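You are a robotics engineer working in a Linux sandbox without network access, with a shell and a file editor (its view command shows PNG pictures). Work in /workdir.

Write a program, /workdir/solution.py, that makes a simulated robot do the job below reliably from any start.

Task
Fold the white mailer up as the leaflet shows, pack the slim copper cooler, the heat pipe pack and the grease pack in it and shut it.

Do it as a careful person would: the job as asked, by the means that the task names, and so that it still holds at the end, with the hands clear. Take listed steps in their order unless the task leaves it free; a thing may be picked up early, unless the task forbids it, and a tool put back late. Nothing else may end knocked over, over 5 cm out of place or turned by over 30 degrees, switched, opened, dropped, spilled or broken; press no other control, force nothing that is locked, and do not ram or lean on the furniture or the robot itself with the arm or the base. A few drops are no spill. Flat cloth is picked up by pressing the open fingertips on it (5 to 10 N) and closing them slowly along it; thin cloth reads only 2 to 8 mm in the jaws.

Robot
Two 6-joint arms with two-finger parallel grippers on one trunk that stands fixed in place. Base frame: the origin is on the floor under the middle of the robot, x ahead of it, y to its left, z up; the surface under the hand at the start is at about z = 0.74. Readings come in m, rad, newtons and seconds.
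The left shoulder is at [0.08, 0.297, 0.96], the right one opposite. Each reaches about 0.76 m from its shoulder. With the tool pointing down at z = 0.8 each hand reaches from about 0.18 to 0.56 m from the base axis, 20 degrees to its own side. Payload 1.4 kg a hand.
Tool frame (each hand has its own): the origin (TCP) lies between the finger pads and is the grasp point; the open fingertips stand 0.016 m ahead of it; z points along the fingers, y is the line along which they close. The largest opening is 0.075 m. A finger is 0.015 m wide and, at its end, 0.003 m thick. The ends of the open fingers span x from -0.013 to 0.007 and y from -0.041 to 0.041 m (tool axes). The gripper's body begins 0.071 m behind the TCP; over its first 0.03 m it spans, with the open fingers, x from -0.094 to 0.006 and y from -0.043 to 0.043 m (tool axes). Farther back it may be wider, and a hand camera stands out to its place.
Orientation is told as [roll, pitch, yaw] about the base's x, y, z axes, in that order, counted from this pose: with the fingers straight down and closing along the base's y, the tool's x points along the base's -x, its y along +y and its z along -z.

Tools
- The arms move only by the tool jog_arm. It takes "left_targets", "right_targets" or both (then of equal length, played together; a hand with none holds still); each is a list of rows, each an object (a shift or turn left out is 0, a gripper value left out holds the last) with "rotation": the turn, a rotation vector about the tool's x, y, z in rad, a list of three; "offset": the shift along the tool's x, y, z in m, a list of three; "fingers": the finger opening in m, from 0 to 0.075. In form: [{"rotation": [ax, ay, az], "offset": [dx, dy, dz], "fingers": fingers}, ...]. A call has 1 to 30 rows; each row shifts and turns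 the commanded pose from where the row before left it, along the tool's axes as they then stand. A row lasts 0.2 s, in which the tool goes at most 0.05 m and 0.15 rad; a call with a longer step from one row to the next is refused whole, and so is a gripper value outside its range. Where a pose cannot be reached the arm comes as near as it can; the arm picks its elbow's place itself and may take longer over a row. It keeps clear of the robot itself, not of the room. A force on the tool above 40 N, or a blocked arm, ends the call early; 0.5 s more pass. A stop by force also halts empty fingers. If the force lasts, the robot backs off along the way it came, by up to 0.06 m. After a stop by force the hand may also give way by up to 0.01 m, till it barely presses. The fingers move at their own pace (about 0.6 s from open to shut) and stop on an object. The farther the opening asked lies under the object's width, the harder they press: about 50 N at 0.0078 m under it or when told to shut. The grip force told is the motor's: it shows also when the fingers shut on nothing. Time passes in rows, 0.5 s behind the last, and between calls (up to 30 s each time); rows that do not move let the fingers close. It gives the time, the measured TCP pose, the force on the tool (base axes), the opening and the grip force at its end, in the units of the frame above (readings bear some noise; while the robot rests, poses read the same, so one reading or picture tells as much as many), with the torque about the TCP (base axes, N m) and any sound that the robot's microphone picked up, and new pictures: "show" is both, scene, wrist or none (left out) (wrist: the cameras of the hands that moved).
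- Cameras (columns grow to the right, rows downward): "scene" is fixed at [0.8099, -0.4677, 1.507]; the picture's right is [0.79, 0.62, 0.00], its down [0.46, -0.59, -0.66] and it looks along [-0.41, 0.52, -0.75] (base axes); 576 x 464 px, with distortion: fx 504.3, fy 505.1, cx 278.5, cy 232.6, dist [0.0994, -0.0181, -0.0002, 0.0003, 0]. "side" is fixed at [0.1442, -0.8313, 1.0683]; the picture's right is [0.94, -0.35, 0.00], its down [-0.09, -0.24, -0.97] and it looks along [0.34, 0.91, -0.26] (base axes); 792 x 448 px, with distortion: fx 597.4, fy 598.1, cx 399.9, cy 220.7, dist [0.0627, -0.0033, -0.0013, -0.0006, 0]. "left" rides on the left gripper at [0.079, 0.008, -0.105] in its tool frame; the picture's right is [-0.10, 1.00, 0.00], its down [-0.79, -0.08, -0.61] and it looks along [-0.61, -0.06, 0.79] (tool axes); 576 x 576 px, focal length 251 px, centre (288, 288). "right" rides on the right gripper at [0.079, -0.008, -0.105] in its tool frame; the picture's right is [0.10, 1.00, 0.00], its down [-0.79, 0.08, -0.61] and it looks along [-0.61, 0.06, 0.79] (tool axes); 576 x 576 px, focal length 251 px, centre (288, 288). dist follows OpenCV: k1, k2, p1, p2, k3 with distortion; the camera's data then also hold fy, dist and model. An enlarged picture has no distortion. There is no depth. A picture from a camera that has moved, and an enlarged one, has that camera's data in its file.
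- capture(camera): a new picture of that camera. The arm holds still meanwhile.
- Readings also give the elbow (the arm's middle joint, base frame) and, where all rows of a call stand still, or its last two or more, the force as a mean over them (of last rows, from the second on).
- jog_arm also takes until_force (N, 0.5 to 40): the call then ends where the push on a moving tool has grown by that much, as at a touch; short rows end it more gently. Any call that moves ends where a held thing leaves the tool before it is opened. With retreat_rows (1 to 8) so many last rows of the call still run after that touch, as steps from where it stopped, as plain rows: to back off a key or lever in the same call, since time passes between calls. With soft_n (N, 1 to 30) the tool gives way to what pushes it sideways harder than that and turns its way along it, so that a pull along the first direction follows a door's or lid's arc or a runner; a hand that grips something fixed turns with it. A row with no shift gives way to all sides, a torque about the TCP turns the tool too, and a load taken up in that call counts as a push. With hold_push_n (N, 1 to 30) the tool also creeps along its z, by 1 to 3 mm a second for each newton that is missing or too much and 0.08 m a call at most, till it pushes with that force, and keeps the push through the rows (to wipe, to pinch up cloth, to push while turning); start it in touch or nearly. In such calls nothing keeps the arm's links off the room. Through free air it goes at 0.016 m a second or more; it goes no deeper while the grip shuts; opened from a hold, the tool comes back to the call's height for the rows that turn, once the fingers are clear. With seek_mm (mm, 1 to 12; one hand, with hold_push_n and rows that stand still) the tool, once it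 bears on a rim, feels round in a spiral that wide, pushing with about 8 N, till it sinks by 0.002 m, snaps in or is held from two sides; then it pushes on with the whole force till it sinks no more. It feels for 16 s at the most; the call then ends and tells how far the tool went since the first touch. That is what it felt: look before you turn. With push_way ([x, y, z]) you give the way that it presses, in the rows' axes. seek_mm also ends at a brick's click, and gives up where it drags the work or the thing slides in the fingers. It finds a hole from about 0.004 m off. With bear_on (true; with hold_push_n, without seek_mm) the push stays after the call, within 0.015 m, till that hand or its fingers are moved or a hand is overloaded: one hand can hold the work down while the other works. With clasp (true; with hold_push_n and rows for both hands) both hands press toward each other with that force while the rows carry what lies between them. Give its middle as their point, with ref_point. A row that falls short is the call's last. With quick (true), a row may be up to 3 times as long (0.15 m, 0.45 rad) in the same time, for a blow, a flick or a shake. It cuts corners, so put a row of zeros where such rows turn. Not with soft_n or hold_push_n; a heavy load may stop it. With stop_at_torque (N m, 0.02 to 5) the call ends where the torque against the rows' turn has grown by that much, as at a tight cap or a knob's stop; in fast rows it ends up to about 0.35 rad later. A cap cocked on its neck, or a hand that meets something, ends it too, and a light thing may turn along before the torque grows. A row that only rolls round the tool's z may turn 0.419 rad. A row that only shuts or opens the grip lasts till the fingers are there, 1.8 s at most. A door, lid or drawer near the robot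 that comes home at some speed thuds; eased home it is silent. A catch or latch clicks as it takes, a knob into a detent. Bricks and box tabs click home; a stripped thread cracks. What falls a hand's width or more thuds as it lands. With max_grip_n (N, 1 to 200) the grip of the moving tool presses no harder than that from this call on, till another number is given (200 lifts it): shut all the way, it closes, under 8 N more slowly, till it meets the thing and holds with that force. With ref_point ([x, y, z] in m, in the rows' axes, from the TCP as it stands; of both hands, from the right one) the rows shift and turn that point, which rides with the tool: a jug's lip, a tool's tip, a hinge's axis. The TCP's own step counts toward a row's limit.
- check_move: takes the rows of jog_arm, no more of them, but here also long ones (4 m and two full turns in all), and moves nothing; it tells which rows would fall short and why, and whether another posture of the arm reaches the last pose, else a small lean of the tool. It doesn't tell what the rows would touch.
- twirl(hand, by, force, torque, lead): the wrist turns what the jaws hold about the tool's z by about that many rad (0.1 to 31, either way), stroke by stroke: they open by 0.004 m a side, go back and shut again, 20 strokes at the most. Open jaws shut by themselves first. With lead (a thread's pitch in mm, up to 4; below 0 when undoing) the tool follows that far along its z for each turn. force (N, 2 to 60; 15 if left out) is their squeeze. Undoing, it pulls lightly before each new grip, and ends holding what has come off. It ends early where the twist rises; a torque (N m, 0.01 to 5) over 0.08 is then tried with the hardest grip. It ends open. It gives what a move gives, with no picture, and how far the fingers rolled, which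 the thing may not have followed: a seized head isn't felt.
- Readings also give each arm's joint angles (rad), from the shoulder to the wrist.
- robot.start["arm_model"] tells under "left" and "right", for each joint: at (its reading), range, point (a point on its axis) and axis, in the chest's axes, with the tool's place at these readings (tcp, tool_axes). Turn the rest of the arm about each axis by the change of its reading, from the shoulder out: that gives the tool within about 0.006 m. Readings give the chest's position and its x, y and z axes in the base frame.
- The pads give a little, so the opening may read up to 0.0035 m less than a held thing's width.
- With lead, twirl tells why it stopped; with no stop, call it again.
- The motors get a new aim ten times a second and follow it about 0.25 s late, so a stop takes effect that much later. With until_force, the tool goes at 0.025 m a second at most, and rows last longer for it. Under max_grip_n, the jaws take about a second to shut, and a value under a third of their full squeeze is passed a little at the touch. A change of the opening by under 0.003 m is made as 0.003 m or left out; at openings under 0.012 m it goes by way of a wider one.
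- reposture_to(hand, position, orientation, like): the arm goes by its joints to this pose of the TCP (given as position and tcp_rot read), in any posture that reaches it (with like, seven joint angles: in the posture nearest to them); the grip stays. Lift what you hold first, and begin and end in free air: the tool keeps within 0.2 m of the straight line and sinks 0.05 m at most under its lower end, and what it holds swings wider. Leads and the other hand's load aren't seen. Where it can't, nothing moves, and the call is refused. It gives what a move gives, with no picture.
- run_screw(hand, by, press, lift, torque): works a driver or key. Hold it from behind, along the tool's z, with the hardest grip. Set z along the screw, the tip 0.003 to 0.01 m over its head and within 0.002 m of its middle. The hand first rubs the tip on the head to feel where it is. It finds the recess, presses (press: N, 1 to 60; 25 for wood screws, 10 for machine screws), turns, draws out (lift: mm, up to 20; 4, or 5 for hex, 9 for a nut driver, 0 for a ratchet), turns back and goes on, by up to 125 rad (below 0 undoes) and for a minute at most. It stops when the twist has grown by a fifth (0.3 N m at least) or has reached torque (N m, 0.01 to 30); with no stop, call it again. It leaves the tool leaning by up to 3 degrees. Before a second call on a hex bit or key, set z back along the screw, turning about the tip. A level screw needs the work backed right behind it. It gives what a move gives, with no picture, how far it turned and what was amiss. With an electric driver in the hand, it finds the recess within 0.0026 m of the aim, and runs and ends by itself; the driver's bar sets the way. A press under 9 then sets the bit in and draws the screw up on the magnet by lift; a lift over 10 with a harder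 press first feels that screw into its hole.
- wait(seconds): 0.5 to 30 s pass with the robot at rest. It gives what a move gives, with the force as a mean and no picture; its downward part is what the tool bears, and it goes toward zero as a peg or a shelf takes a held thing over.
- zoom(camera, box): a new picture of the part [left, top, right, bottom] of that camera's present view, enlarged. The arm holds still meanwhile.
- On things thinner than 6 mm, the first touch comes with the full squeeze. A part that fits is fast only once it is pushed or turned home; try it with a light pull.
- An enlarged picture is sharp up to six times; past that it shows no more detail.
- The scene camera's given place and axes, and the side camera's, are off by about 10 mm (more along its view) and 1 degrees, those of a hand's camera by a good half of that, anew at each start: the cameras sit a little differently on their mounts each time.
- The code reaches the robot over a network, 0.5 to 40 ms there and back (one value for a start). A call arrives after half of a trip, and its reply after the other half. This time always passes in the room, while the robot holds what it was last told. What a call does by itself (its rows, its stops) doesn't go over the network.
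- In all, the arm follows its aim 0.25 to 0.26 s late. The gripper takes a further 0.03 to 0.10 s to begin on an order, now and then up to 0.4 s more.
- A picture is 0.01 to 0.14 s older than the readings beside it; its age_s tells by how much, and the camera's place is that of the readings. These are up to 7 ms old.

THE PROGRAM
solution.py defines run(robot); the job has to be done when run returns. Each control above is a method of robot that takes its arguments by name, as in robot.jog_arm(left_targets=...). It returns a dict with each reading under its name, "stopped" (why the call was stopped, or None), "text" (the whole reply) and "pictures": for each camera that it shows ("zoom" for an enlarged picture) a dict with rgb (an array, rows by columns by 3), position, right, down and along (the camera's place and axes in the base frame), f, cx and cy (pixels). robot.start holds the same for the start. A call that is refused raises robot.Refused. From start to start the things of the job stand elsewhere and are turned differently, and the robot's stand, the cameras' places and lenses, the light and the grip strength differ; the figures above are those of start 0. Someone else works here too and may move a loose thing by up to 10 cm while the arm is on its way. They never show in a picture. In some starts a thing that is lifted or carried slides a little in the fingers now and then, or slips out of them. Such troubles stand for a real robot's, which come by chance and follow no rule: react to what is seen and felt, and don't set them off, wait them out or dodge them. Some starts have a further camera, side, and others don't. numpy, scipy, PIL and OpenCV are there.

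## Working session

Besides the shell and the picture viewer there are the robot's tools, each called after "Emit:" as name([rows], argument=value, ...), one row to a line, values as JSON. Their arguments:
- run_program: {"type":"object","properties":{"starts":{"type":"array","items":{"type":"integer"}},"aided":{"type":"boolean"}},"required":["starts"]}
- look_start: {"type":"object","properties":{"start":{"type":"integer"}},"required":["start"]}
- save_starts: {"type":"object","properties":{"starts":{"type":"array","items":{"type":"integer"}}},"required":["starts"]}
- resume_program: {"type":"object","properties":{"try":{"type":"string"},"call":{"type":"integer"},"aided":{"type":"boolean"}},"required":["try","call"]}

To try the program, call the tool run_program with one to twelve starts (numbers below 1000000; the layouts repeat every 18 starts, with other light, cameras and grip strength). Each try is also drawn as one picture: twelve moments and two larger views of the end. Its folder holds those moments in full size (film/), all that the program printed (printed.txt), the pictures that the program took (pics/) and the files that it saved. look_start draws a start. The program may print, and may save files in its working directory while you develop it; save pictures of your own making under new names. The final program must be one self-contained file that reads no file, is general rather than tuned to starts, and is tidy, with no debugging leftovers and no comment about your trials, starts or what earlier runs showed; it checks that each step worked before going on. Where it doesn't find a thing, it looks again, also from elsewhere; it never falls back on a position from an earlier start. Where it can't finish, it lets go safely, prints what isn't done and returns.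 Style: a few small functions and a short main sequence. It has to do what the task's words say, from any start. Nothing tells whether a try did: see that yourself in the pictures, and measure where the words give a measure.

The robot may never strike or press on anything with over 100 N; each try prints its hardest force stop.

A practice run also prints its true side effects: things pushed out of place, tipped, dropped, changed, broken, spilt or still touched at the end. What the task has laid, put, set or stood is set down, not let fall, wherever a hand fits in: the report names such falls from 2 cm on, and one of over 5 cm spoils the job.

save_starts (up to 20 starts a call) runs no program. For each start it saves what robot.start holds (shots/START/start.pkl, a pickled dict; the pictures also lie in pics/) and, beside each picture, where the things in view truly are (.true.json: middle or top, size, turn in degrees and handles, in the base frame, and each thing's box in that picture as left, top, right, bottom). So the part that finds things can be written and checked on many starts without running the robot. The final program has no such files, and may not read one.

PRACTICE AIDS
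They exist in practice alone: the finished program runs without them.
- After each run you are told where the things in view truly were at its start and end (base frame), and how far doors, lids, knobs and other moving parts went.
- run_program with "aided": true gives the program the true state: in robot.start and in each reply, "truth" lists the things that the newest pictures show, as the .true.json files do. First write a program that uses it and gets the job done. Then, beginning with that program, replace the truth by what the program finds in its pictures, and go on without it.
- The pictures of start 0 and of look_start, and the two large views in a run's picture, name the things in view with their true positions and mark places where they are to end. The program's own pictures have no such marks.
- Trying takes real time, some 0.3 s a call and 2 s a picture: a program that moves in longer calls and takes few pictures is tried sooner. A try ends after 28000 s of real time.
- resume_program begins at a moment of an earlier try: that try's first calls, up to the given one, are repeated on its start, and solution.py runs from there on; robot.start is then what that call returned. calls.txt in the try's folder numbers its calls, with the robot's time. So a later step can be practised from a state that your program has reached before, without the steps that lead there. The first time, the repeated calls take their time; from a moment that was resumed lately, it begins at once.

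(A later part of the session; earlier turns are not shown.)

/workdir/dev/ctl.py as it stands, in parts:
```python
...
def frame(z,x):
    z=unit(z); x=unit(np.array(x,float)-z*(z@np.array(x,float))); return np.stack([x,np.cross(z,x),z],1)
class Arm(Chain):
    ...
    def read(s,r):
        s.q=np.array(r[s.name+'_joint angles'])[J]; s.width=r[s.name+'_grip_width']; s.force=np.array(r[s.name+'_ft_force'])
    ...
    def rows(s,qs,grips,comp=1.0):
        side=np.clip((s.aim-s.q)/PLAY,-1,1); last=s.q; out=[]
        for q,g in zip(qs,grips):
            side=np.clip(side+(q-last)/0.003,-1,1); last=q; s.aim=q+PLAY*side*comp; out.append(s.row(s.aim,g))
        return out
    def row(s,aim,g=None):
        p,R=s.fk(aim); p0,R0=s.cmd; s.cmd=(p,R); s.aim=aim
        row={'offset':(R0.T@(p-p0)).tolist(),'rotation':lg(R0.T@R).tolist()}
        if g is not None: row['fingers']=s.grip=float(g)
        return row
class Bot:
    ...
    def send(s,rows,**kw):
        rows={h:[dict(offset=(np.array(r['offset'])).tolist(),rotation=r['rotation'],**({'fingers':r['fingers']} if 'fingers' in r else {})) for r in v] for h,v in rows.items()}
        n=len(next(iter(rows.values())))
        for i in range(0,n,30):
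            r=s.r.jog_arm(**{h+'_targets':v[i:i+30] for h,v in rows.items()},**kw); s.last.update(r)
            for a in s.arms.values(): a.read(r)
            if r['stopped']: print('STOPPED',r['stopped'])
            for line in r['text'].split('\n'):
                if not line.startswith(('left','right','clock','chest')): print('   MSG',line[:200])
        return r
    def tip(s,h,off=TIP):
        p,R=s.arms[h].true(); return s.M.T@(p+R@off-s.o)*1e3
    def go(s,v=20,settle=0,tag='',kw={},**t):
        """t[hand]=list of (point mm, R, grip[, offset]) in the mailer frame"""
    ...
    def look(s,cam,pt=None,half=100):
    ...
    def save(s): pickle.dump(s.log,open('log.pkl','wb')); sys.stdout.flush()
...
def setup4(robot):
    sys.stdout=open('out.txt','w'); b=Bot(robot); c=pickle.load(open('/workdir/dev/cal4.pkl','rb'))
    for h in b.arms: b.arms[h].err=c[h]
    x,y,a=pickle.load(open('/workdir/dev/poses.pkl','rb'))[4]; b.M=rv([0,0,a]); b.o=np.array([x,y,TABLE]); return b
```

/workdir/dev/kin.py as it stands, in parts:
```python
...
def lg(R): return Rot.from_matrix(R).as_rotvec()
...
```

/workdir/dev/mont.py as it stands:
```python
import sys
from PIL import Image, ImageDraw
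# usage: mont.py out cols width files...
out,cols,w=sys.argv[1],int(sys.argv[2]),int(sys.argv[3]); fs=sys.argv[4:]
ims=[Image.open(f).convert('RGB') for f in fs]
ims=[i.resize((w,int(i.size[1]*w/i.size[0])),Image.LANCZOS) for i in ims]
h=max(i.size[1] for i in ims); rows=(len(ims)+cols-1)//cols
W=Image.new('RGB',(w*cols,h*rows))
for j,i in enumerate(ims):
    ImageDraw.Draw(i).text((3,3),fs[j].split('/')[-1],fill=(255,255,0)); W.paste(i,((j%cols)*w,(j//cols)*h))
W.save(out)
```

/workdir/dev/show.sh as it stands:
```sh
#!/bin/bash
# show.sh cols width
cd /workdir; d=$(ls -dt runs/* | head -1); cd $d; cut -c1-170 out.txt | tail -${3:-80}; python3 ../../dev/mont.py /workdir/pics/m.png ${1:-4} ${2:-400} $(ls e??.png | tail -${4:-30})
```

```bash
cd /workdir; bash dev/show.sh 5 360 | cut -c1-110
```

```text
 r [  45. -129.  100.] err [ 1.7 -0.1 -1.2] F [1.7 0.5 3.2] q [ 59.  25. 101.  50.  93. -30.] w 75.0 t 5
 l [-75.  35. 100.] err [-0.8 -2.4 -0.9] F [-2.5 -7.3  1.3] q [ 17.  29. 105.  32.  57.  21.] w 0.0 t 5
 r [  45. -127.   10.] err [-1.7 -0.1 -0.3] F [ 3.9 -1.8  0.5] q [ 59.  36. 107.  32.  93. -29.] w 75.0 t 8
 l [-75.  35.  10.] err [ 0.5 -0.8 -0.6] F [-1.8 -4.7  2.8] q [ 17.  42. 109.  14.  57.  21.] w 0.0 t 8
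      outer [  43.3 -127.1    9.7] inner [ 43.7 -52.2  13.7] gf 0.0
 r [  45. -127.  -24.] err [-0.6 -3.  22.6] F [ 4.3 -1.5 18.7] q [ 60.  38. 108.  30.  93. -29.] w 74.9 t 10
      outer [  44.4 -130.    -1.4] inner [ 44.6 -55.2   2.3] gf 0.1
 r [  45. -127.  -24.] err [ 0.4 -5.9 22.6] F [ 3.3 -3.1 19.4] q [ 60.  38. 108.  31.  92. -28.] w 62.5 t 16
      outer [  45.4 -126.6   -1.2] inner [ 46.  -64.2   1.3] gf 6.6
  >> e01  | ([0.358, 0.013, 0.742], -91.0, 0)
 r [ 45.  -64.2 -21. ] err [ 0.6 -0.4 22.5] F [ 4.5 -6.3 14.9] q [ 59.  39. 105.  34.  91. -29.] w 60.4 t 18
      outer [  45.4 -126.1    1.7] inner [ 45.6 -65.7   1.5] gf 11.1
  >> e02 FW=2.2 | ([0.359, 0.013, 0.742], -91.0, 0)
 r [ 45.  -64.2 -21. ] err [ 1.1 -0.6 22.2] F [ 4.6 -6.7 14.6] q [ 58.  40. 103.  37.  89. -31.] w 60.4 t 19
      outer [  45.8 -126.1    4.3] inner [ 46.1 -65.8   1.2] gf 10.8
  >> e03 FW=4.9 | ([0.359, 0.013, 0.742], -91.0, 0)
 r [ 45.  -64.2 -21. ] err [-0.1  1.  24. ] F [ 5.2 -6.7 12.5] q [ 52.  48.  89.  54.  76. -39.] w 60.4 t 21
      outer [  44.7 -121.1   23.3] inner [ 44.9 -64.1   3.3] gf 10.3
  >> e04 FW=21 | ([0.359, 0.013, 0.741], -91.0, 0)
 r [ 45.  -64.2 -21. ] err [ 0.7  0.9 25.2] F [ 4.7 -4.8 11.2] q [ 47.  58.  73.  71.  67. -47.] w 60.4 t 23
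      outer [  45.6 -114.8   37.7] inner [ 45.7 -64.2   4.8] gf 10.4
  >> e05 FW=35 | ([0.359, 0.013, 0.741], -91.0, 0)
 r [ 45.  -64.2   8. ] err [ 1.  -4.6  1.8] F [-5.2  6.2 -2.3] q [ 47.  57.  74.  72.  66. -47.] w 74.9 t 25
      outer [  45.6 -125.6   48.5] inner [ 46.  -63.7   6.3] gf 0.0
  >> e06 FW=9 | ([0.359, 0.013, 0.742], -91.0, 0)
 r [ 45.  -64.2  40. ] err [ 1.4 -9.3 -2.9] F [-5.4  4.6 -2.4] q [ 59.  34. 104.  42.  87. -31.] w 75.0 t 27
      outer [  46.7 -142.1   41.3] inner [ 46.3 -67.2  36.7] gf 0.1
  >> e07 FW=9 | ([0.358, 0.012, 0.742], -90.0, 0)
 l [-75.  35. -20.] err [ 6.2  3.4 21.1] F [-4.6 -7.  13. ] q [ 17.  44. 108.  12.  55.  21.] w 0.0 t 29
 r [  45. -135.    3.] err [-7.2  6.7 16.6] F [-0.9 -1.1  3.2] q [ 66.  29. 116.  23. 105. -22.] w 75.0 t 32
 r [ 45.  -86.4  39.8] err [-5.1 -5.5 43.8] F [-1.1 -1.1 -4.2] q [ 60.  24. 106.  37. 103. -30.] w 75.0 t 35
  >> e08 FW=9 | ([0.359, 0.007, 0.741], -91.0, 0)
 r [  45. -125.    4.] err [-7.7 -2.4 46.3] F [-2.9  3.1  0.7] q [ 66.  25. 114.  29. 105. -24.] w 75.0 t 37
  >> e09 FW=9 | ([0.359, 0.007, 0.741], -91.0, 0)
 r [ 45.  -70.8  48.9] err [-5.3 -6.2 45.7] F [ 6.5 -5.3 -0.8] q [ 58.  24. 103.  39. 103. -32.] w 75.0 t 41
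  >> e10 FW=9 | ([0.359, 0.006, 0.741], -91.0, 0)
 r [  45. -125.    4.] err [-8.6 -3.5 46.3] F [-4.2  3.7  0.1] q [ 66.  25. 113.  30. 105. -24.] w 75.0 t 44
  >> e11 FW=9 | ([0.359, 0.006, 0.741], -91.0, 0)
 r [ 45. -53.  52.] err [-4.5 -7.6 46.8] F [ 6.7 -5.3 -0.8] q [ 56.  25. 100.  40. 103. -34.] w 75.0 t 49
  >> e12 FW=9 | ([0.36, 0.006, 0.741], -91.0, 0)
 r [  45. -125.    4.] err [-8.  -4.3 44. ] F [-3.5  2.5 -0.1] q [ 66.  25. 114.  29. 105. -23.] w 75.0 t 52
  >> e13 FW=9 | ([0.36, 0.006, 0.741], -91.0, 0)
 r [ 45.  -35.2  48.9] err [-5.4 -7.1 48.9] F [ 7.4 -5.6 -1.4] q [ 54.  27.  98.  41. 102. -36.] w 75.0 t 57
  >> e14 FW=9 | ([0.36, 0.005, 0.741], -91.0, 0)
 r [  45. -125.    4.] err [-7.6 -4.5 44.9] F [-4.5  3.4 -1.1] q [ 66.  25. 113.  30. 105. -24.] w 75.0 t 61
  >> e15 FW=9 | ([0.36, 0.005, 0.741], -91.0, 0)
 r [ 45.  -19.6  39.8] err [-6.2 -6.7 49.1] F [ 6.6 -6.1  0.2] q [ 52.  30.  96.  39. 102. -38.] w 75.0 t 67
  >> e16 FW=9 | ([0.36, 0.005, 0.741], -91.0, 0)
 r [  45. -125.    4.] err [-6.  -4.6 45.2] F [-4.4  3.3  0.2] q [ 66.  25. 114.  30. 105. -24.] w 75.0 t 71
  >> e17 FW=9 | ([0.36, 0.005, 0.741], -91.0, 0)
 r [45. -8. 26.] err [-6.6 -6.  49.6] F [ 6.6 -7.   0.3] q [ 51.  33.  95.  37. 102. -39.] w 75.0 t 79
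  >> e18 FW=9 | ([0.36, 0.005, 0.741], -91.0, 0)
 r [  45. -125.    4.] err [-8.4 -4.2 47.2] F [-4.1  1.8  0.8] q [ 66.  25. 113.  30. 105. -23.] w 75.0 t 83
  >> e19 FW=9 | ([0.36, 0.005, 0.741], -91.0, 0)
  >> e20 FW=9 | ([0.36, 0.004, 0.741], -91.0, 0)
  >> e21 FW=9 | ([0.36, 0.004, 0.741], -91.0, 0)
```

View /workdir/pics/m.png

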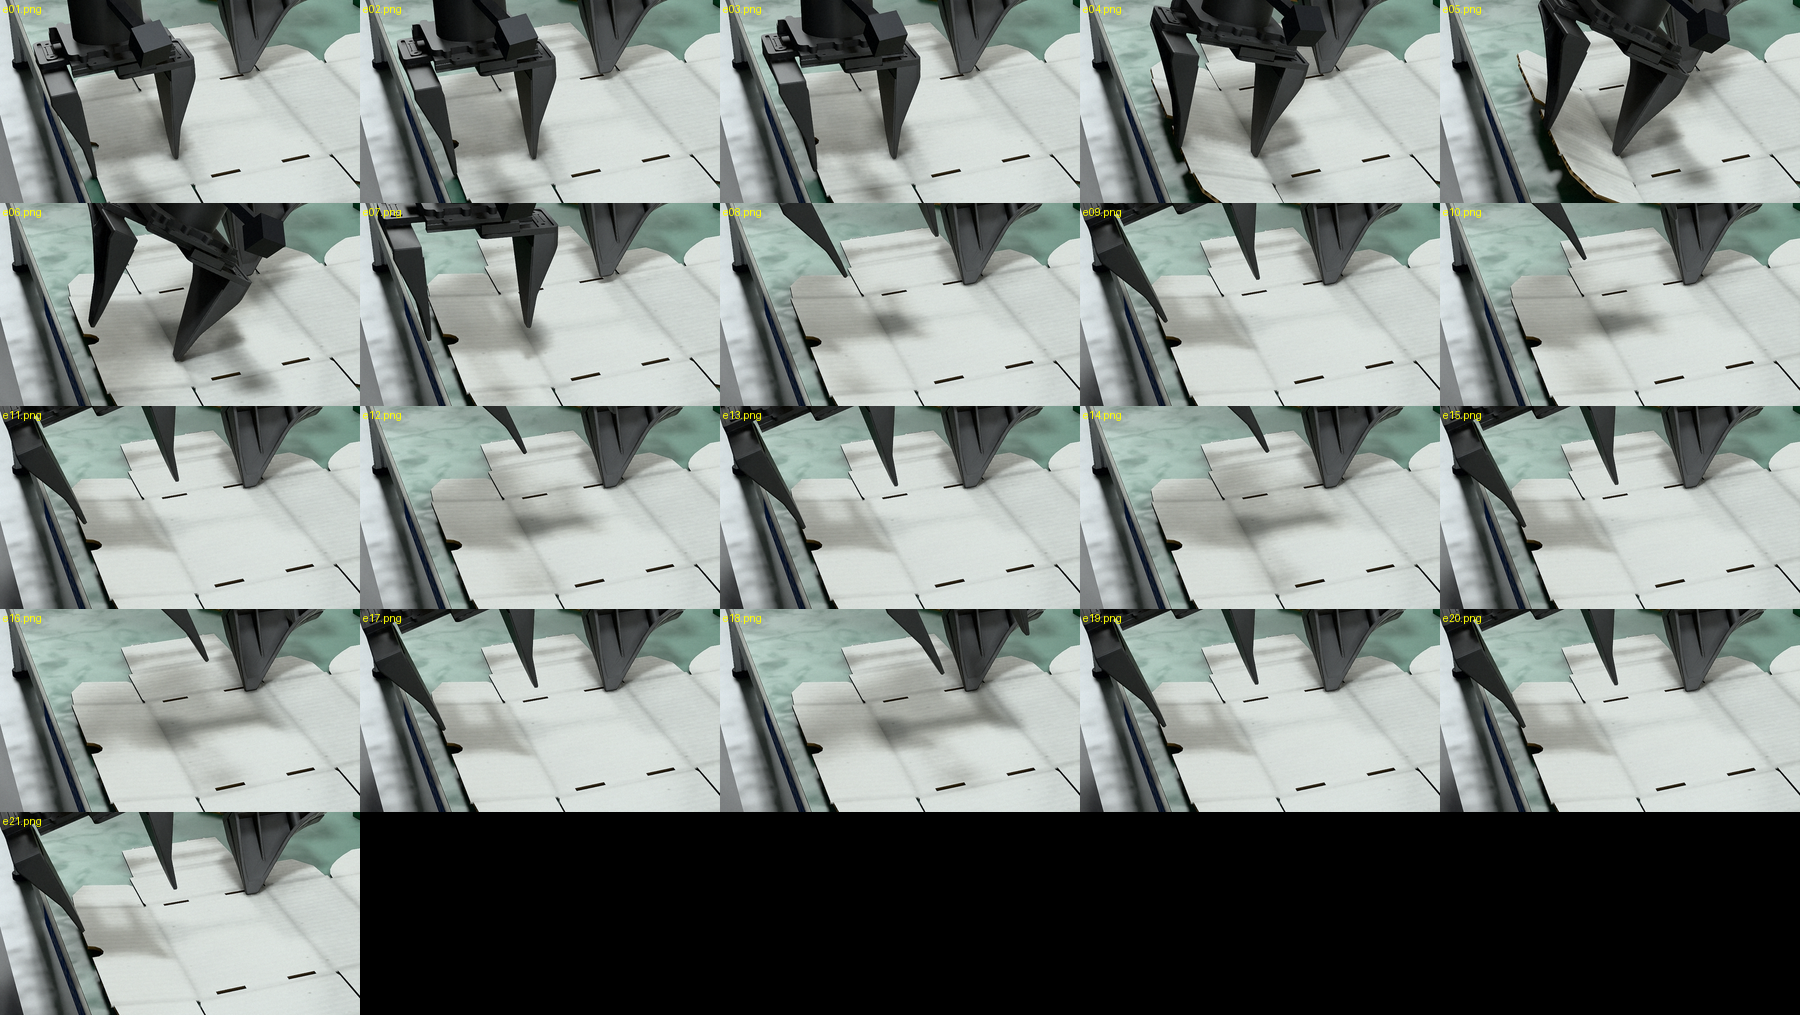

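```bash
cd /workdir; python3 - <<'E'
import pickle
L=pickle.load(open('runs/016_start4/log.pkl','rb'))
print(L[7][2]['text'])
E
sed -n 18,30p runs/016_start4/calls.txt | cut -c1-700
cat > solution.py <<'E'
import sys; sys.path.insert(0,'/workdir/dev')
from ctl import *
def run(robot):
    b=setup4(robot); d=np.radians; c=lambda a:np.cos(d(a)); s=lambda a:np.sin(d(a))
    a=b.R
    def chk(p,R):
        p0,R0=a.cmd
        r=robot.check_move(right_targets=[{'offset':(R0.T@(np.array(p)-p0)).tolist(),'rotation':lg(R0.T@R).tolist()}])
        return r
    r=chk([.2,-.03,.76],frame([.3,0,-1],[0,-1,0])); print(r)
    r=chk([.3,-.03,.76],frame([.3,0,-1],[0,-1,0])); print(r)
    for y in (-.03,.1,-.2):
      for xa,nm in (([0,-1,0],'cam-right'),([-1,0,0],'cam-robot')):
        for lean in (0,15,30,45):
            lo,hi=.1,.45
            for k in range(7):
                m=(lo+hi)/2; r=chk([m,y,.76],frame([s(lean),0,-c(lean)],xa))
                if 'short' in r['text'] and 'no row' not in r['text'].lower() and 'none' not in r['text'].lower(): lo=m; t=r['text']
                else: hi=m
            print(y,nm,lean,round(hi,3),t[:200].replace('\n',' '))
    b.save()
E
```

```text
clock: 34.9
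left_position: [0.3985, 0.0843, 0.7564]
left_tcp_rot: [-0.672, -0.049, 0.014]
left_ft_force: [-5.7, 5.0, 12.5]
left_moment: [0.09, 0.08, -0.07]
left_grip_width: 0.0
left_finger_force: 44.0
left_joint angles: [0.29, 0.773, 0.0, 1.888, 0.204, 0.948, 0.375]
left_elbow: [0.256, 0.2419, 1.1489]
right_position: [0.2934, -0.0109, 0.8562]
right_tcp_rot: [-0.312, -0.08, 1.559]
right_ft_force: [-1.1, 1.1, -4.2]
right_moment: [0.08, -0.17, -0.09]
right_grip_width: 0.075
right_finger_force: 0.1
right_joint angles: [1.052, 0.415, 0.0, 1.855, 0.646, 1.805, -0.52]
right_elbow: [0.123, -0.1899, 1.202]
right joints allow a turn about the tool's z of: [2.618, -1.571]
chest position: [-0.0001, -0.0001, 0.9599]
chest axes: [[1.0, 0.0, 0.0002], [0.0, 1.0, -0.0001], [-0.0002, 0.0001, 1.0]]
18 27.2 s jog_arm
19 27.2 s zoom
20 29.4 s jog_arm
21 30.9 s jog_arm
22 31.8 s jog_arm
23 34.9 s jog_arm
24 34.9 s zoom
25 37.2 s jog_arm
26 37.2 s zoom
27 41.2 s jog_arm
28 41.2 s zoom
29 43.9 s jog_arm
30 43.9 s zoom
```

Emit:
run_program(starts=[4])

```text
start 4: the program ran to its end; ended at 0 s after 170 calls; force stops 0; side effects: none; picture: runs/017_start4/film.png
truly, at the start (base frame, m): white mailer middle [0.359, 0.013, 0.741], turned -90.0 degrees; slim copper cooler middle [0.464, 0.322, 0.748], turned 128.0 degrees; white mailer inside top [0.363, 0.013, 0.743], turned -90.0 degrees; heat pipe pack middle [0.448, -0.297, 0.748], turned -32.0 degrees; grease pack middle [0.633, 0.233, 0.748], turned -173.0 degrees; white mailer right outer wall middle [0.358, -0.115, 0.741], turned to -0.0 degrees (shut 90.0, open 0.0); white mailer right front ear middle [0.269, -0.101, 0.741], turned to -0.0 degrees (shut 90.0, open 0.0); white mailer right wall top middle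 [0.358, -0.152, 0.741], turned to 0.0 degrees (shut 90.0, open 0.0); white mailer right inner wall middle [0.358, -0.189, 0.741], turned to 0.0 degrees (shut 90.0, open 0.0); white mailer right back ear middle [0.448, -0.103, 0.741], turned to 0.0 degrees (shut 90.0, open 0.0); white mailer front wall middle [0.269, 0.014, 0.741], turned to 0.0 degrees (shut 90.0, open 0.0); white mailer back wall middle [0.45, 0.012, 0.741], turned to -0.0 degrees (shut 90.0, open 0.0); white mailer right lid wing middle [0.538, -0.096, 0.741], turned to 0.0 degrees (shut 90.0, open 0.0); white mailer left front ear middle [0.271, 0.129, 0.741], turned to -0.0 degrees (shut 90.0, open 0.0); white mailer lid middle [0.539, 0.011, 0.741], turned to -0.0 degrees (shut 90.0, open 0.0); white mailer left outer wall middle [0.361, 0.14, 0.741], turned to -0.0 degrees (shut 90.0, open 0.0)
truly, at the end (base frame, m): white mailer middle [0.359, 0.013, 0.741], turned -90.0 degrees; slim copper cooler middle [0.464, 0.322, 0.748], turned 128.0 degrees; white mailer inside top [0.363, 0.013, 0.743], turned -90.0 degrees; heat pipe pack middle [0.448, -0.297, 0.748], turned -32.0 degrees; grease pack middle [0.633, 0.233, 0.748], turned -173.0 degrees; white mailer right outer wall middle [0.358, -0.115, 0.741], turned to -0.0 degrees (shut 90.0, open 0.0); white mailer right front ear middle [0.269, -0.101, 0.741], turned to -0.0 degrees (shut 90.0, open 0.0); white mailer right wall top middle [0.358, -0.152, 0.741], turned to 0.0 degrees (shut 90.0, open 0.0); white mailer right inner wall middle [0.358, -0.189, 0.741], turned to 0.0 degrees (shut 90.0, open 0.0); white mailer right back ear middle [0.448, -0.103, 0.741], turned to 0.0 degrees (shut 90.0, open 0.0); white mailer front wall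 middle [0.269, 0.014, 0.741], turned to 0.0 degrees (shut 90.0, open 0.0); white mailer back wall middle [0.45, 0.012, 0.741], turned to -0.0 degrees (shut 90.0, open 0.0); white mailer right lid wing middle [0.538, -0.096, 0.741], turned to 0.0 degrees (shut 90.0, open 0.0); white mailer left front ear middle [0.271, 0.129, 0.741], turned to -0.0 degrees (shut 90.0, open 0.0); white mailer lid middle [0.539, 0.011, 0.741], turned to -0.0 degrees (shut 90.0, open 0.0); white mailer left outer wall middle [0.361, 0.14, 0.741], turned to -0.0 degrees (shut 90.0, open 0.0)
truly, parts that move: white mailer right outer wall turns from 90 (shut) to 0 (open) degrees: -0 at the start, -0 to -0 on the way, -0 at the end; white mailer right front ear turns from 90 (shut) to 0 (open) degrees: -0 at the start, -0 to -0 on the way, -0 at the end; white mailer right wall top turns from 90 (shut) to 0 (open) degrees: 0 at the start, 0 to 0 on the way, 0 at the end; white mailer right inner wall turns from 90 (shut) to 0 (open) degrees: 0 at the start, 0 to 0 on the way, 0 at the end; white mailer right back ear turns from 90 (shut) to 0 (open) degrees: 0 at the start, 0 to 0 on the way, 0 at the end; white mailer front wall turns from 90 (shut) to 0 (open) degrees: 0 at the start, 0 to 0 on the way, 0 at the end; white mailer back wall turns from 90 (shut) to 0 (open) degrees: -0 at the start, -0 to -0 on the way, -0 at the end; white mailer right lid wing turns from 90 (shut) to 0 (open) degrees: 0 at the start, 0 to 0 on the way, 0 at the end
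```

```bash
cd /workdir; cat runs/017*/out.txt | cut -c1-600
```

```text
{'stopped': None, 'text': "right hand would fall short: row 1 (row 1: the arm would meet the robot's body; short by 0.069 m and 0.471 rad; no clear posture reaches the last pose from here)", 'right hand would fall short': "row 1 (row 1: the arm would meet the robot's body; short by 0.069 m and 0.471 rad; no clear posture reaches the last pose from here)", 'pictures': {}}
{'stopped': None, 'text': 'every row is in reach', 'every row is in reach': '', 'pictures': {}}
-0.03 cam-right 0 0.229 right hand would fall short: row 1 (row 1: the arm would meet the robot's body; short by 0.004 m and 0.035 rad; no clear posture reaches the last pose from here; it does with the tool turned by [-0.19
-0.03 cam-right 15 0.242 right hand would fall short: row 1 (row 1: the arm would meet the robot's body; short by 0.004 m and 0.035 rad; no clear posture reaches the last pose from here; it does with the tool turned by [-0.17
-0.03 cam-right 30 0.25 right hand would fall short: row 1 (row 1: the arm would meet the robot's body; short by 0.008 m and 0.07 rad; no clear posture reaches the last pose from here; it does with the tool turned by [-0.157
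-0.03 cam-right 45 0.297 right hand would fall short: row 1 (row 1: the arm would meet the robot's body; short by 0.004 m and 0.035 rad; no clear posture reaches the last pose from here; it does with the tool turned by [-0.12
-0.03 cam-robot 0 0.171 right hand would fall short: row 1 (row 1: the arm would meet the robot's body; short by 0.005 m and 0.0 rad; no clear posture reaches the last pose from here; it does with the tool turned by [-0.192,
-0.03 cam-robot 15 0.297 right hand would fall short: row 1 (row 1: the arm would meet the robot's body; short by 0.004 m and 0.0 rad; no clear posture reaches the last pose from here; it does with the tool turned by [-0.244,
-0.03 cam-robot 30 0.316 right hand would fall short: row 1 (row 1: the arm would meet the robot's body; short by 0.005 m and 0.017 rad; no clear posture reaches the last pose from here; it does with the tool turned by [-0.22
-0.03 cam-robot 45 0.324 right hand would fall short: row 1 (row 1: the arm would meet the robot's body; short by 0.033 m and 0.122 rad; another posture of the arm reaches the last pose)
0.1 cam-right 0 0.229 right hand would fall short: row 1 (row 1: the arm would meet the robot's body; short by 0.006 m and 0.035 rad; no clear posture reaches the last pose from here; it does with the tool turned by [-0.19
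0.1 cam-right 15 0.242 right hand would fall short: row 1 (row 1: the arm would meet the robot's body; short by 0.007 m and 0.035 rad; no clear posture reaches the last pose from here; it does with the tool turned by [-0.17
0.1 cam-right 30 0.25 right hand would fall short: row 1 (row 1: the arm would meet the robot's body; short by 0.011 m and 0.07 rad; no clear posture reaches the last pose from here; it does with the tool turned by [-0.157
0.1 cam-right 45 0.297 right hand would fall short: row 1 (row 1: the arm would meet the robot's body; short by 0.005 m and 0.035 rad; no clear posture reaches the last pose from here; it does with the tool turned by [-0.12
0.1 cam-robot 0 0.171 right hand would fall short: row 1 (row 1: the arm would meet the robot's body; short by 0.006 m and 0.0 rad; no clear posture reaches the last pose from here; it does with the tool turned by [-0.192,
0.1 cam-robot 15 0.297 right hand would fall short: row 1 (row 1: the arm would meet the robot's body; short by 0.007 m and 0.0 rad; no clear posture reaches the last pose from here; it does with the tool turned by [-0.244,
0.1 cam-robot 30 0.316 right hand would fall short: row 1 (row 1: the arm would meet the robot's body; short by 0.013 m and 0.017 rad; no clear posture reaches the last pose from here; it does with the tool turned by [-0.22
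0.1 cam-robot 45 0.324 right hand would fall short: row 1 (row 1: the arm would meet the robot's body; short by 0.05 m and 0.122 rad; another posture of the arm reaches the last pose)
-0.2 cam-right 0 0.229 right hand would fall short: row 1 (row 1: the arm would meet the robot's body; short by 0.004 m and 0.035 rad; no clear posture reaches the last pose from here; it does with the tool turned by [-0.19
-0.2 cam-right 15 0.242 right hand would fall short: row 1 (row 1: the arm would meet the robot's body; short by 0.005 m and 0.035 rad; no clear posture reaches the last pose from here; it does with the tool turned by [-0.17
-0.2 cam-right 30 0.25 right hand would fall short: row 1 (row 1: the arm would meet the robot's body; short by 0.008 m and 0.07 rad; no clear posture reaches the last pose from here; it does with the tool turned by [-0.157
-0.2 cam-right 45 0.297 right hand would fall short: row 1 (row 1: the arm would meet the robot's body; short by 0.004 m and 0.035 rad; no clear posture reaches the last pose from here; it does with the tool turned by [-0.12
-0.2 cam-robot 0 0.19 right hand would fall short: row 1 (row 1: the arm would meet the robot's body; short by 0.005 m and 0.0 rad; no clear posture reaches the last pose from here; it does with the tool turned by [-0.262,
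-0.2 cam-robot 15 0.297 right hand would fall short: row 1 (row 1: the arm would meet the robot's body; short by 0.004 m and 0.0 rad; no clear posture reaches the last pose from here; it does with the tool turned by [-0.244,
-0.2 cam-robot 30 0.316 right hand would fall short: row 1 (row 1: the arm would meet the robot's body; short by 0.007 m and 0.017 rad; no clear posture reaches the last pose from here; it does with the tool turned by [-0.22
-0.2 cam-robot 45 0.324 right hand would fall short: row 1 (row 1: the arm would meet the robot's body; short by 0.034 m and 0.122 rad; another posture of the arm reaches the last pose)
```

```bash
cd /workdir; python3 - <<'E'
import re
s=open('dev/ctl.py').read()
s=s.replace("""            r=s.r.jog_arm(**{h+'_targets'""","""            t=s.r.check_move(**{h+'_targets':v[i:i+30] for h,v in rows.items()})['text']
            if 'every row' not in t: print('   SHORT',t[:160])
            r=s.r.jog_arm(**{h+'_targets'""")
s=s.replace("if not line.startswith(('left','right','clock','chest')): print","if not line.startswith(('left_','right_','clock','chest')) and 'joints allow' not in line: print")
open('dev/ctl.py','w').write(s)
E
cat > solution.py <<'E'
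import sys; sys.path.insert(0,'/workdir/dev')
from ctl import *
def run(robot):
    b=setup4(robot); d=np.radians; c=lambda a:np.cos(d(a)); s=lambda a:np.sin(d(a))
    RF=lambda al:frame([-c(al),0,-s(al)],[0,-1,0]); 
    IN=lambda g:[.001,g/2,.016]; OUTF=lambda g:[.001,-g/2,.016]
    see=lambda:b.look('scene',[100,-85,20],60)
    def rep(): w=b.R.width; print('      outer',b.tip('right',np.array(OUTF(w))),'inner',b.tip('right',np.array(IN(w))),'gf',b.last['right_finger_force'])
    R=RF(87); Y=-80; F,Z=11,-24
    RL=frame([1,0,-1],[0,-1,0])
    b.go(v=40,right=([147,Y,100],R,0.075,OUTF(.075)),left=([-175,Y,100],RL,0.0))
    b.go(right=([147,Y,10],R,0.075,OUTF(.075)),settle=2); rep()
    b.go(v=6,right=([147,Y,Z],R,0.075,OUTF(.075))); rep()
    b.go(v=6,right=([147,Y,Z],R,0.04,OUTF(.075)),kw=dict(max_grip_n=F)); rep(); see()
    w=b.R.width; x=b.tip('right',np.array(IN(w)))[0]
    for als in ((89,90,91),(92,94),(100,110),(120,130),(140,)):
        b.go(v=6,right=[([x,Y,Z+3],RF(al),.04,IN(w)) for al in als]); rep(); see()
    b.go(v=6,right=([x,Y,8],RF(140),.075,IN(w))); rep(); see()
    b.go(v=10,right=([x,Y,70],RF(100),.075,IN(w))); rep(); see()
    R=RF(50)
    b.go(right=([160,Y,50],R,0.0),left=([-10,Y,15],RL,0.0))
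    b.go(right=([160,Y,3],R,0.0),left=([-10,Y,-15],RL,0.0),)
    arc=lambda a,r,R:([90+r*c(a),Y,r*s(a)],R,0.0)
    for A in (50,70,90,110,130,150):
        b.go(v=10,right=[([135,Y,4],R,0.0)]+[arc(a,42,R) for a in range(20,A+1,10)]); see()
        b.go(v=10,right=[arc(a,46,R) for a in range(A,9,-10)]+[([145,Y,4],R,0.)]); see()
    robot.wait(seconds=10); see()
    robot.wait(seconds=30); see()
    b.save()
E
```

```text
(no output)
```

Emit:
run_program(starts=[4], aided=true)

```text
start 4: the program ran to its end; ended at 111 s after 78 calls; force stops 1, the hardest at 53 N; side effects: parcel front is still touched; picture: runs/018_start4/film.png
truly, at the start (base frame, m): white mailer middle [0.359, 0.013, 0.741], turned -90.0 degrees; slim copper cooler middle [0.464, 0.322, 0.748], turned 128.0 degrees; white mailer inside top [0.363, 0.013, 0.743], turned -90.0 degrees; heat pipe pack middle [0.448, -0.297, 0.748], turned -32.0 degrees; grease pack middle [0.633, 0.233, 0.748], turned -173.0 degrees; white mailer right outer wall middle [0.358, -0.115, 0.741], turned to -0.0 degrees (shut 90.0, open 0.0); white mailer right front ear middle [0.269, -0.101, 0.741], turned to -0.0 degrees (shut 90.0, open 0.0); white mailer right wall top middle [0.358, -0.152, 0.741], turned to 0.0 degrees (shut 90.0, open 0.0); white mailer right inner wall middle [0.358, -0.189, 0.741], turned to 0.0 degrees (shut 90.0, open 0.0); white mailer right back ear middle [0.448, -0.103, 0.741], turned to 0.0 degrees (shut 90.0, open 0.0); white mailer front wall middle [0.269, 0.014, 0.741], turned to 0.0 degrees (shut 90.0, open 0.0); white mailer back wall middle [0.45, 0.012, 0.741], turned to -0.0 degrees (shut 90.0, open 0.0); white mailer right lid wing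 middle [0.538, -0.096, 0.741], turned to 0.0 degrees (shut 90.0, open 0.0); white mailer left front ear middle [0.271, 0.129, 0.741], turned to -0.0 degrees (shut 90.0, open 0.0); white mailer lid middle [0.539, 0.011, 0.741], turned to -0.0 degrees (shut 90.0, open 0.0); white mailer left outer wall middle [0.361, 0.14, 0.741], turned to -0.0 degrees (shut 90.0, open 0.0)
truly, at the end (base frame, m): white mailer middle [0.368, 0.016, 0.742], turned -88.0 degrees; slim copper cooler middle [0.464, 0.322, 0.748], turned 128.0 degrees; white mailer inside top [0.372, 0.016, 0.743], turned -88.0 degrees; heat pipe pack middle [0.448, -0.297, 0.748], turned -32.0 degrees; grease pack middle [0.633, 0.233, 0.748], turned -173.0 degrees; white mailer front wall middle [0.277, 0.013, 0.741], turned to -0.0 degrees (shut 90.0, open 0.0); white mailer right front ear middle [0.282, -0.102, 0.744], turned to 4.9 degrees (shut 90.0, open 0.0); white mailer left front ear middle [0.275, 0.128, 0.742], turned to 0.1 degrees (shut 90.0, open 0.0); white mailer right wall top middle [0.373, -0.149, 0.742], turned to -0.0 degrees (shut 90.0, open 0.0); white mailer right inner wall middle [0.374, -0.186, 0.742], turned to 0.0 degrees (shut 90.0, open 0.0); white mailer right outer wall middle [0.372, -0.111, 0.742], turned to 0.0 degrees (shut 90.0, open 0.0); white mailer left outer wall middle [0.363, 0.143, 0.742], turned to 0.0 degrees (shut 90.0, open 0.0); white mailer back wall middle [0.458, 0.019, 0.742], turned to -0.0 degrees (shut 90.0, open 0.0); white mailer left wall top middle [0.362, 0.181, 0.742], turned to -0.0 degrees (shut 90.0, open 0.0); white mailer left back ear middle [0.453, 0.134, 0.742], turned to 0.0 degrees (shut 90.0, open 0.0); white mailer right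 back ear middle [0.46, -0.096, 0.742], turned to 0.0 degrees (shut 90.0, open 0.0)
truly, parts that move: white mailer right outer wall turns from 90 (shut) to 0 (open) degrees: -0 at the start, -0 to 0.2 on the way, 0 at the end; white mailer right front ear turns from 90 (shut) to 0 (open) degrees: -0 at the start, -0 to 7.9 on the way, 4.9 at the end; white mailer right wall top turns from 90 (shut) to 0 (open) degrees: 0 at the start, 0 to 0 on the way, -0 at the end; white mailer right inner wall turns from 90 (shut) to 0 (open) degrees: 0 at the start, 0 to 0 on the way, 0 at the end; white mailer right back ear turns from 90 (shut) to 0 (open) degrees: 0 at the start, 0 to 0 on the way, 0 at the end; white mailer front wall turns from 90 (shut) to 0 (open) degrees: 0 at the start, 0 to 0 on the way, -0 at the end; white mailer back wall turns from 90 (shut) to 0 (open) degrees: -0 at the start, -0.1 to -0 on the way, -0 at the end; white mailer right lid wing turns from 90 (shut) to 0 (open) degrees: 0 at the start, 0 to 0 on the way, 0 at the end
```

```bash
cd /workdir; bash dev/show.sh 7 260 | cut -c1-110
```

```text
 r [147. -80. 100.] err [-0.2 -0.2 -1.8] F [1.6 1.5 3.5] q [ 38.  17. 114.  45.  88.  39.] w 75.0 t 3
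 l [-175.  -80.  100.] err [ 0.6 -4.1 -2.5] F [-1.3 -0.   3.4] q [ -3.  13. 135.  34.  45.  -5.] w 0.0 t 3
 r [147. -80.  10.] err [-0.1  0.2 -0.3] F [ 1.1 -1.2 -2.6] q [ 38.  28. 121.  26.  88.  39.] w 75.0 t 6
      outer [146.9 -79.8   9.7] inner [ 72.  -79.8  13.7] gf 0.1
 r [147. -80. -24.] err [ 0.3 -2.3 21.2] F [ 2.6 -0.4 24. ] q [ 38.  31. 122.  23.  88.  40.] w 75.0 t 8
      outer [147.3 -82.3  -2.8] inner [ 72.4 -82.2   0.9] gf 0.0
 r [147. -80. -24.] err [ 1.5 -2.4 21.1] F [ 5.4 -2.3 24.5] q [ 38.  31. 122.  24.  88.  39.] w 66.9 t 14
      outer [144.5 -82.4  -2.7] inner [ 77.6 -82.3   0.3] gf 10.0
  >> e01  | ([0.359, 0.01, 0.742], -90.0, 0)
 r [ 77.6 -80.  -21. ] err [ 0.2 -1.8 21.9] F [ 8.6 -3.6 18.6] q [ 39.  32. 118.  29.  89.  40.] w 66.7 t 16
      outer [144.7 -81.8   1.5] inner [ 78.  -81.8   0.9] gf 9.4
  >> e02 RFE=3.8 | ([0.359, 0.01, 0.742], -90.0, 0)
 r [ 77.6 -80.  -21. ] err [ 0.1 -1.1 22. ] F [ 8.1 -1.9 18.5] q [ 40.  34. 115.  32.  92.  41.] w 66.5 t 17
      outer [144.3 -81.2   5.2] inner [ 77.9 -81.1   1. ] gf 9.0
  >> e03 RFE=8 | ([0.359, 0.01, 0.742], -90.0, 0)
 r [ 77.6 -80.  -21. ] err [-2.7 -1.3 19.3] F [ 0.5 -1.8 12.1] q [ 47.  43. 100.  50. 103.  49.] w 44.3 t 19
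      outer [127.2 -80.7  17.4] inner [ 85.6 -81.2   2.2] gf 0.1
  >> e04 RFE=4.9 | ([0.359, 0.01, 0.741], -90.0, 0)
 r [ 77.6 -80.  -21. ] err [-2.  -0.5 16.3] F [ 4.9 -4.5  6.9] q [ 53.  59.  76.  76. 113.  60.] w 40.1 t 21
      outer [116.5 -79.7  29.7] inner [ 85.8 -80.3   3.9] gf 0.1
  >> e05 RFE=4.9 | ([0.359, 0.009, 0.742], -90.0, 0)
   UNREACHABLE right 0 0.0301759153685591 [ 54.9  71.7  60.9  83.  116.3  66.2]
 r [ 77.6 -80.  -21. ] err [-13.8   9.9  13.9] F [ 21.2 -12.3  16.4] q [ 55.  69.  61.  87. 117.  62.] w 38.6 
      outer [100.2 -68.2  31.1] inner [ 73.6 -69.6   3.1] gf 0.0
  >> e06 RFE=4.9 | ([0.368, 0.022, 0.742], -89.0, 0)
   UNREACHABLE right 0 0.04752567458958074 [ 54.9  67.8  61.2  83.  116.4  66.1]
STOPPED stopped in row 2 (right hand): the force on the tool passed its limit at 53 N (the readings are from a
   MSG stops so far: 1, the hardest at 53 N
   MSG stopped in row 2 (right hand): the force on the tool passed its limit at 53 N (the readings are from af
 r [ 77.6 -80.    8. ] err [-14.   19.7  -1.1] F [ 5.4 -3.2  1.2] q [ 55.  67.  61.  87. 119.  59.] w 72.8 t 2
      outer [111.8 -55.6  57.3] inner [ 61.6 -60.5   4.8] gf 0.0
  >> e07 RFE=4.9 | ([0.372, 0.027, 0.742], -89.0, 0)
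   MSG stops so far: 1, the hardest at 53 N
 r [ 77.6 -80.   70. ] err [11.4 -2.5  3. ] F [-5.3  5.3 -0.9] q [42. 32. 99. 61. 97. 39.] w 74.9 t 27
      outer [157.4 -75.5  90.1] inner [ 85.1 -82.9  72. ] gf 0.1
  >> e08 RFE=4.9 | ([0.366, 0.021, 0.742], -88.0, 0)
   MSG stops so far: 1, the hardest at 53 N
 r [160. -80.  50.] err [14.6  0.8 11.4] F [-1.6 -0.5  4. ] q [  8.  22. 129.  30.  54.   6.] w 31.9 t 30
 l [-10. -80.  15.] err [-3.9 -2.4 -2.3] F [-2.9 -3.   4.4] q [ 31.  32. 138. -20.  54.  40.] w 0.0 t 30
   MSG stops so far: 1, the hardest at 53 N
 r [160. -80.   3.] err [16.9 -7.1 12.7] F [-1.  -0.5  3.6] q [  8.  31. 133.  19.  54.   6.] w 10.8 t 31
 l [-10. -80. -15.] err [ 7.4  0.9 17.7] F [-4.6 -3.8 12.9] q [ 31.  37. 137. -27.  50.  41.] w 0.0 t 31
   MSG stops so far: 1, the hardest at 53 N
 r [117.  -80.   32.2] err [11.6  0.3  7.1] F [ 1.5  1.  -5.1] q [ 17.  26. 131.  17.  54.  18.] w 0.0 t 33
  >> e09 RFE=4.9 | ([0.367, 0.017, 0.742], -88.0, 0)
   MSG stops so far: 1, the hardest at 53 N
 r [145. -80.   4.] err [18.  -7.7 12.1] F [-1.3  0.5  3.7] q [ 11.  30. 133.  17.  53.   9.] w 0.0 t 36
  >> e10 RFE=4.9 | ([0.367, 0.017, 0.742], -88.0, 0)
   MSG stops so far: 1, the hardest at 53 N
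 r [104.4 -80.   39.5] err [12.6 -1.7  6.1] F [ 1.3  1.4 -4.4] q [ 19.  25. 130.  17.  54.  21.] w 0.0 t 38
  >> e11 RFE=4.9 | ([0.367, 0.017, 0.742], -88.0, 0)
   MSG stops so far: 1, the hardest at 53 N
 r [145. -80.   4.] err [ 17.9 -10.   12. ] F [-2.1 -0.4  3.7] q [ 11.  30. 133.  17.  53.   9.] w 0.0 t 41
  >> e12 RFE=4.9 | ([0.367, 0.017, 0.742], -88.0, 0)
   MSG stops so far: 1, the hardest at 53 N
 r [ 90. -80.  42.] err [11.1 -2.9  4.8] F [ 0.8 -2.  -0.7] q [ 22.  25. 130.  15.  54.  24.] w 0.0 t 44
  >> e13 RFE=4.9 | ([0.367, 0.017, 0.742], -88.0, 0)
   MSG stops so far: 1, the hardest at 53 N
 r [145. -80.   4.] err [17.9 -8.6 12.1] F [-2.8 -0.9  3.3] q [ 11.  30. 133.  17.  53.   9.] w 0.0 t 47
  >> e14 RFE=4.9 | ([0.367, 0.017, 0.742], -88.0, 0)
   MSG stops so far: 1, the hardest at 53 N
 r [ 75.6 -80.   39.5] err [12.4 -5.6  5.5] F [ 3.9 -5.3  3. ] q [ 25.  25. 130.  13.  54.  27.] w 0.0 t 50
  >> e15 RFE=4.9 | ([0.367, 0.016, 0.742], -88.0, 0)
   MSG stops so far: 1, the hardest at 53 N
 r [145. -80.   4.] err [16.9 -7.5 12.2] F [-1.6 -0.7  3.2] q [ 11.  30. 133.  17.  53.  10.] w 0.0 t 54
  >> e16 RFE=4.9 | ([0.367, 0.016, 0.742], -88.0, 0)
   MSG stops so far: 1, the hardest at 53 N
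 r [ 63.  -80.   32.2] err [13.1 -8.   4. ] F [ 3.6 -4.3  2.6] q [ 27.  27. 130.  10.  55.  30.] w 0.0 t 57
  >> e17 RFE=4.9 | ([0.367, 0.016, 0.742], -88.0, 0)
   MSG stops so far: 1, the hardest at 53 N
 r [145. -80.   4.] err [ 17.9 -11.7  12. ] F [-1.2 -0.4  3.7] q [ 11.  30. 133.  17.  54.  10.] w 0.0 t 61
  >> e18 RFE=4.9 | ([0.368, 0.016, 0.742], -88.0, 0)
   MSG stops so far: 1, the hardest at 53 N
 r [ 53.6 -80.   21. ] err [14.1 -7.5  4.3] F [ 2.8 -3.   4.2] q [ 28.  30. 130.   6.  55.  32.] w 0.0 t 65
  >> e19 RFE=4.9 | ([0.368, 0.016, 0.742], -88.0, 0)
   MSG stops so far: 1, the hardest at 53 N
 r [145. -80.   4.] err [ 18.  -10.7  11. ] F [-1.2 -0.   2.3] q [ 11.  30. 133.  17.  53.  10.] w 0.0 t 70
  >> e20 RFE=4.9 | ([0.368, 0.016, 0.742], -88.0, 0)
  >> e21 RFE=4.9 | ([0.368, 0.016, 0.742], -88.0, 0)
  >> e22 RFE=4.9 | ([0.368, 0.016, 0.742], -88.0, 0)
```

View /workdir/pics/m.png

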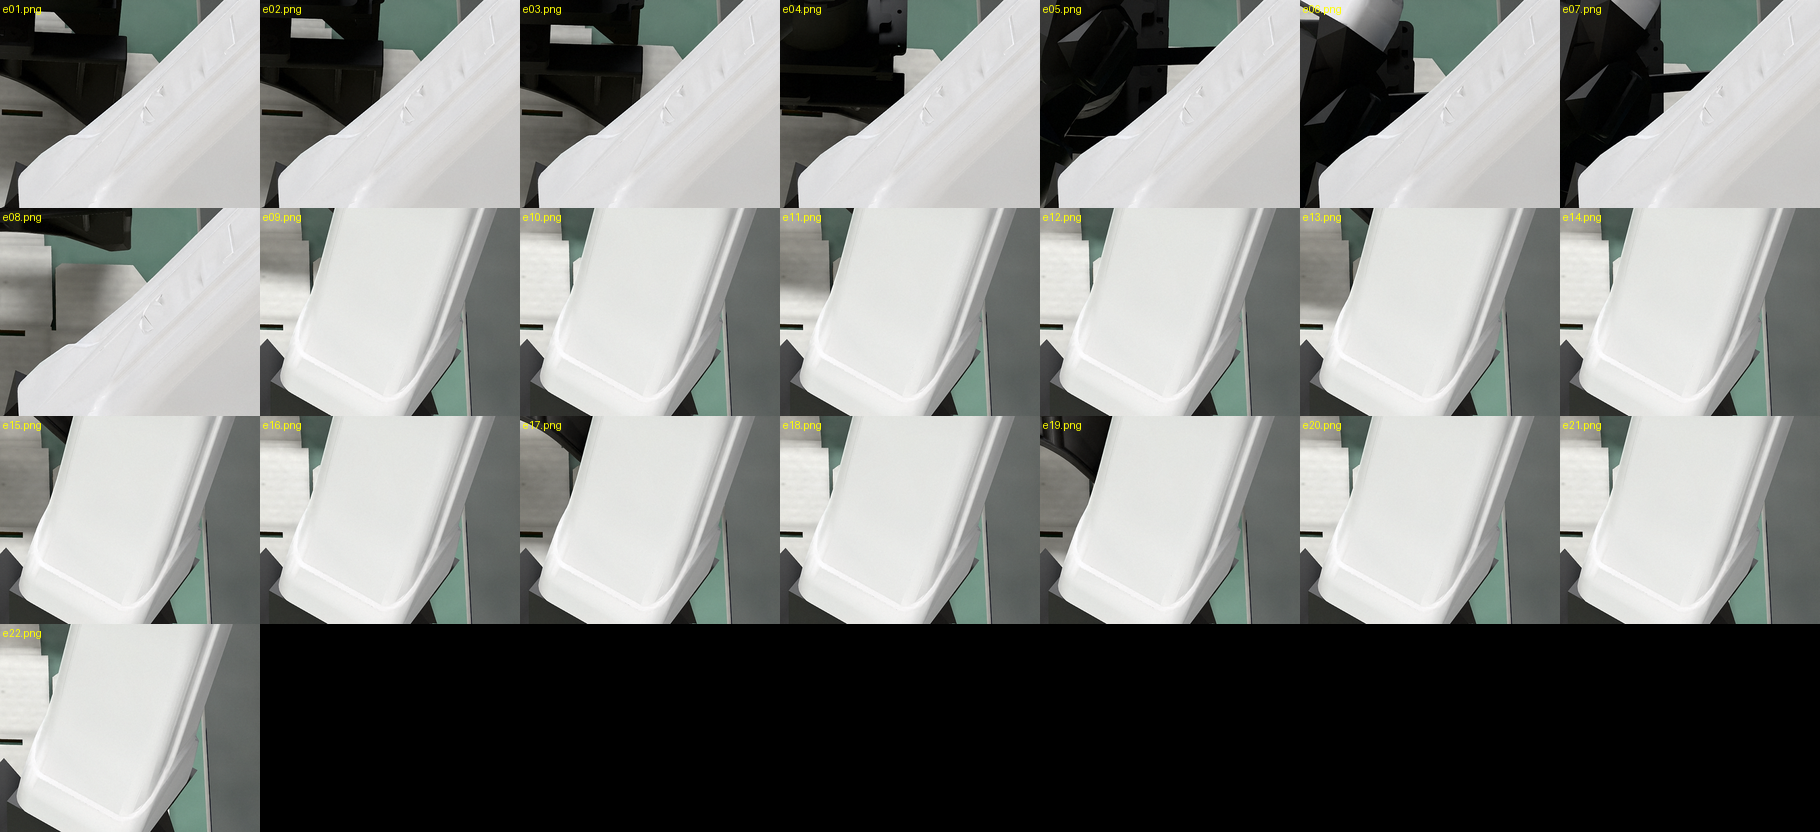

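```bash
cd /workdir; sed -i "s/'joints allow' not in line:/'joints allow' not in line and 'stops so far' not in line:/" dev/ctl.py
cat > solution.py <<'E'
import sys; sys.path.insert(0,'/workdir/dev')
from ctl import *
def run(robot):
    b=setup4(robot); d=np.radians; c=lambda a:np.cos(d(a)); s=lambda a:np.sin(d(a))
    RF=lambda al:frame([-c(al),0,-s(al)],[0,-1,0]); 
    IN=lambda g:[.001,g/2,.016]; OUTF=lambda g:[.001,-g/2,.016]
    see=lambda:b.look('side',[100,-85,20],60)
    def rep(): w=b.R.width; print('      outer',b.tip('right',np.array(OUTF(w))),'inner',b.tip('right',np.array(IN(w))),'gf',b.last['right_finger_force'])
    R=RF(87); Y=-80; F,Z=11,-24
    RL=frame([1,0,-1],[0,-1,0])
    b.go(v=40,right=([147,Y,100],R,0.075,OUTF(.075)),left=([-175,Y,100],RL,0.0))
    b.go(right=([147,Y,10],R,0.075,OUTF(.075)),settle=2); rep()
    b.go(v=6,right=([147,Y,Z],R,0.075,OUTF(.075))); rep()
    b.go(v=6,right=([147,Y,Z],R,0.04,OUTF(.075)),kw=dict(max_grip_n=F)); rep(); see()
    w=b.R.width; x=b.tip('right',np.array(IN(w)))[0]
    for als in ((89,90,91),(92,93,94),range(95,106),range(106,121)):
        b.go(v=6,right=[([x,Y,Z+3],RF(al),.04,IN(w)) for al in als]); rep(); see()
    b.go(v=6,right=([x,Y,Z+3],RF(120),.075,IN(w)),kw=dict(max_grip_n=200)); rep(); see()
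    b.go(v=10,right=([x,Y,70],RF(100),.075,IN(w))); rep(); see()
    R=RF(50)
    b.go(right=([160,Y,50],R,0.0),left=([-10,Y,15],RL,0.0))
    b.go(right=([160,Y,3],R,0.0),left=([-10,Y,-15],RL,0.0),)
    arc=lambda a,r,R:([90+r*c(a),Y,r*s(a)],R,0.0)
    for A in (50,70,90,110,130,150):
        b.go(v=10,right=[([135,Y,4],R,0.0)]+[arc(a,42,R) for a in range(20,A+1,10)]); see()
        b.go(v=10,right=[arc(a,46,R) for a in range(A,9,-10)]+[([145,Y,4],R,0.)]); see()
    robot.wait(seconds=10); see()
    robot.wait(seconds=30); see()
    b.save()
E
```

```text
(no output)
```

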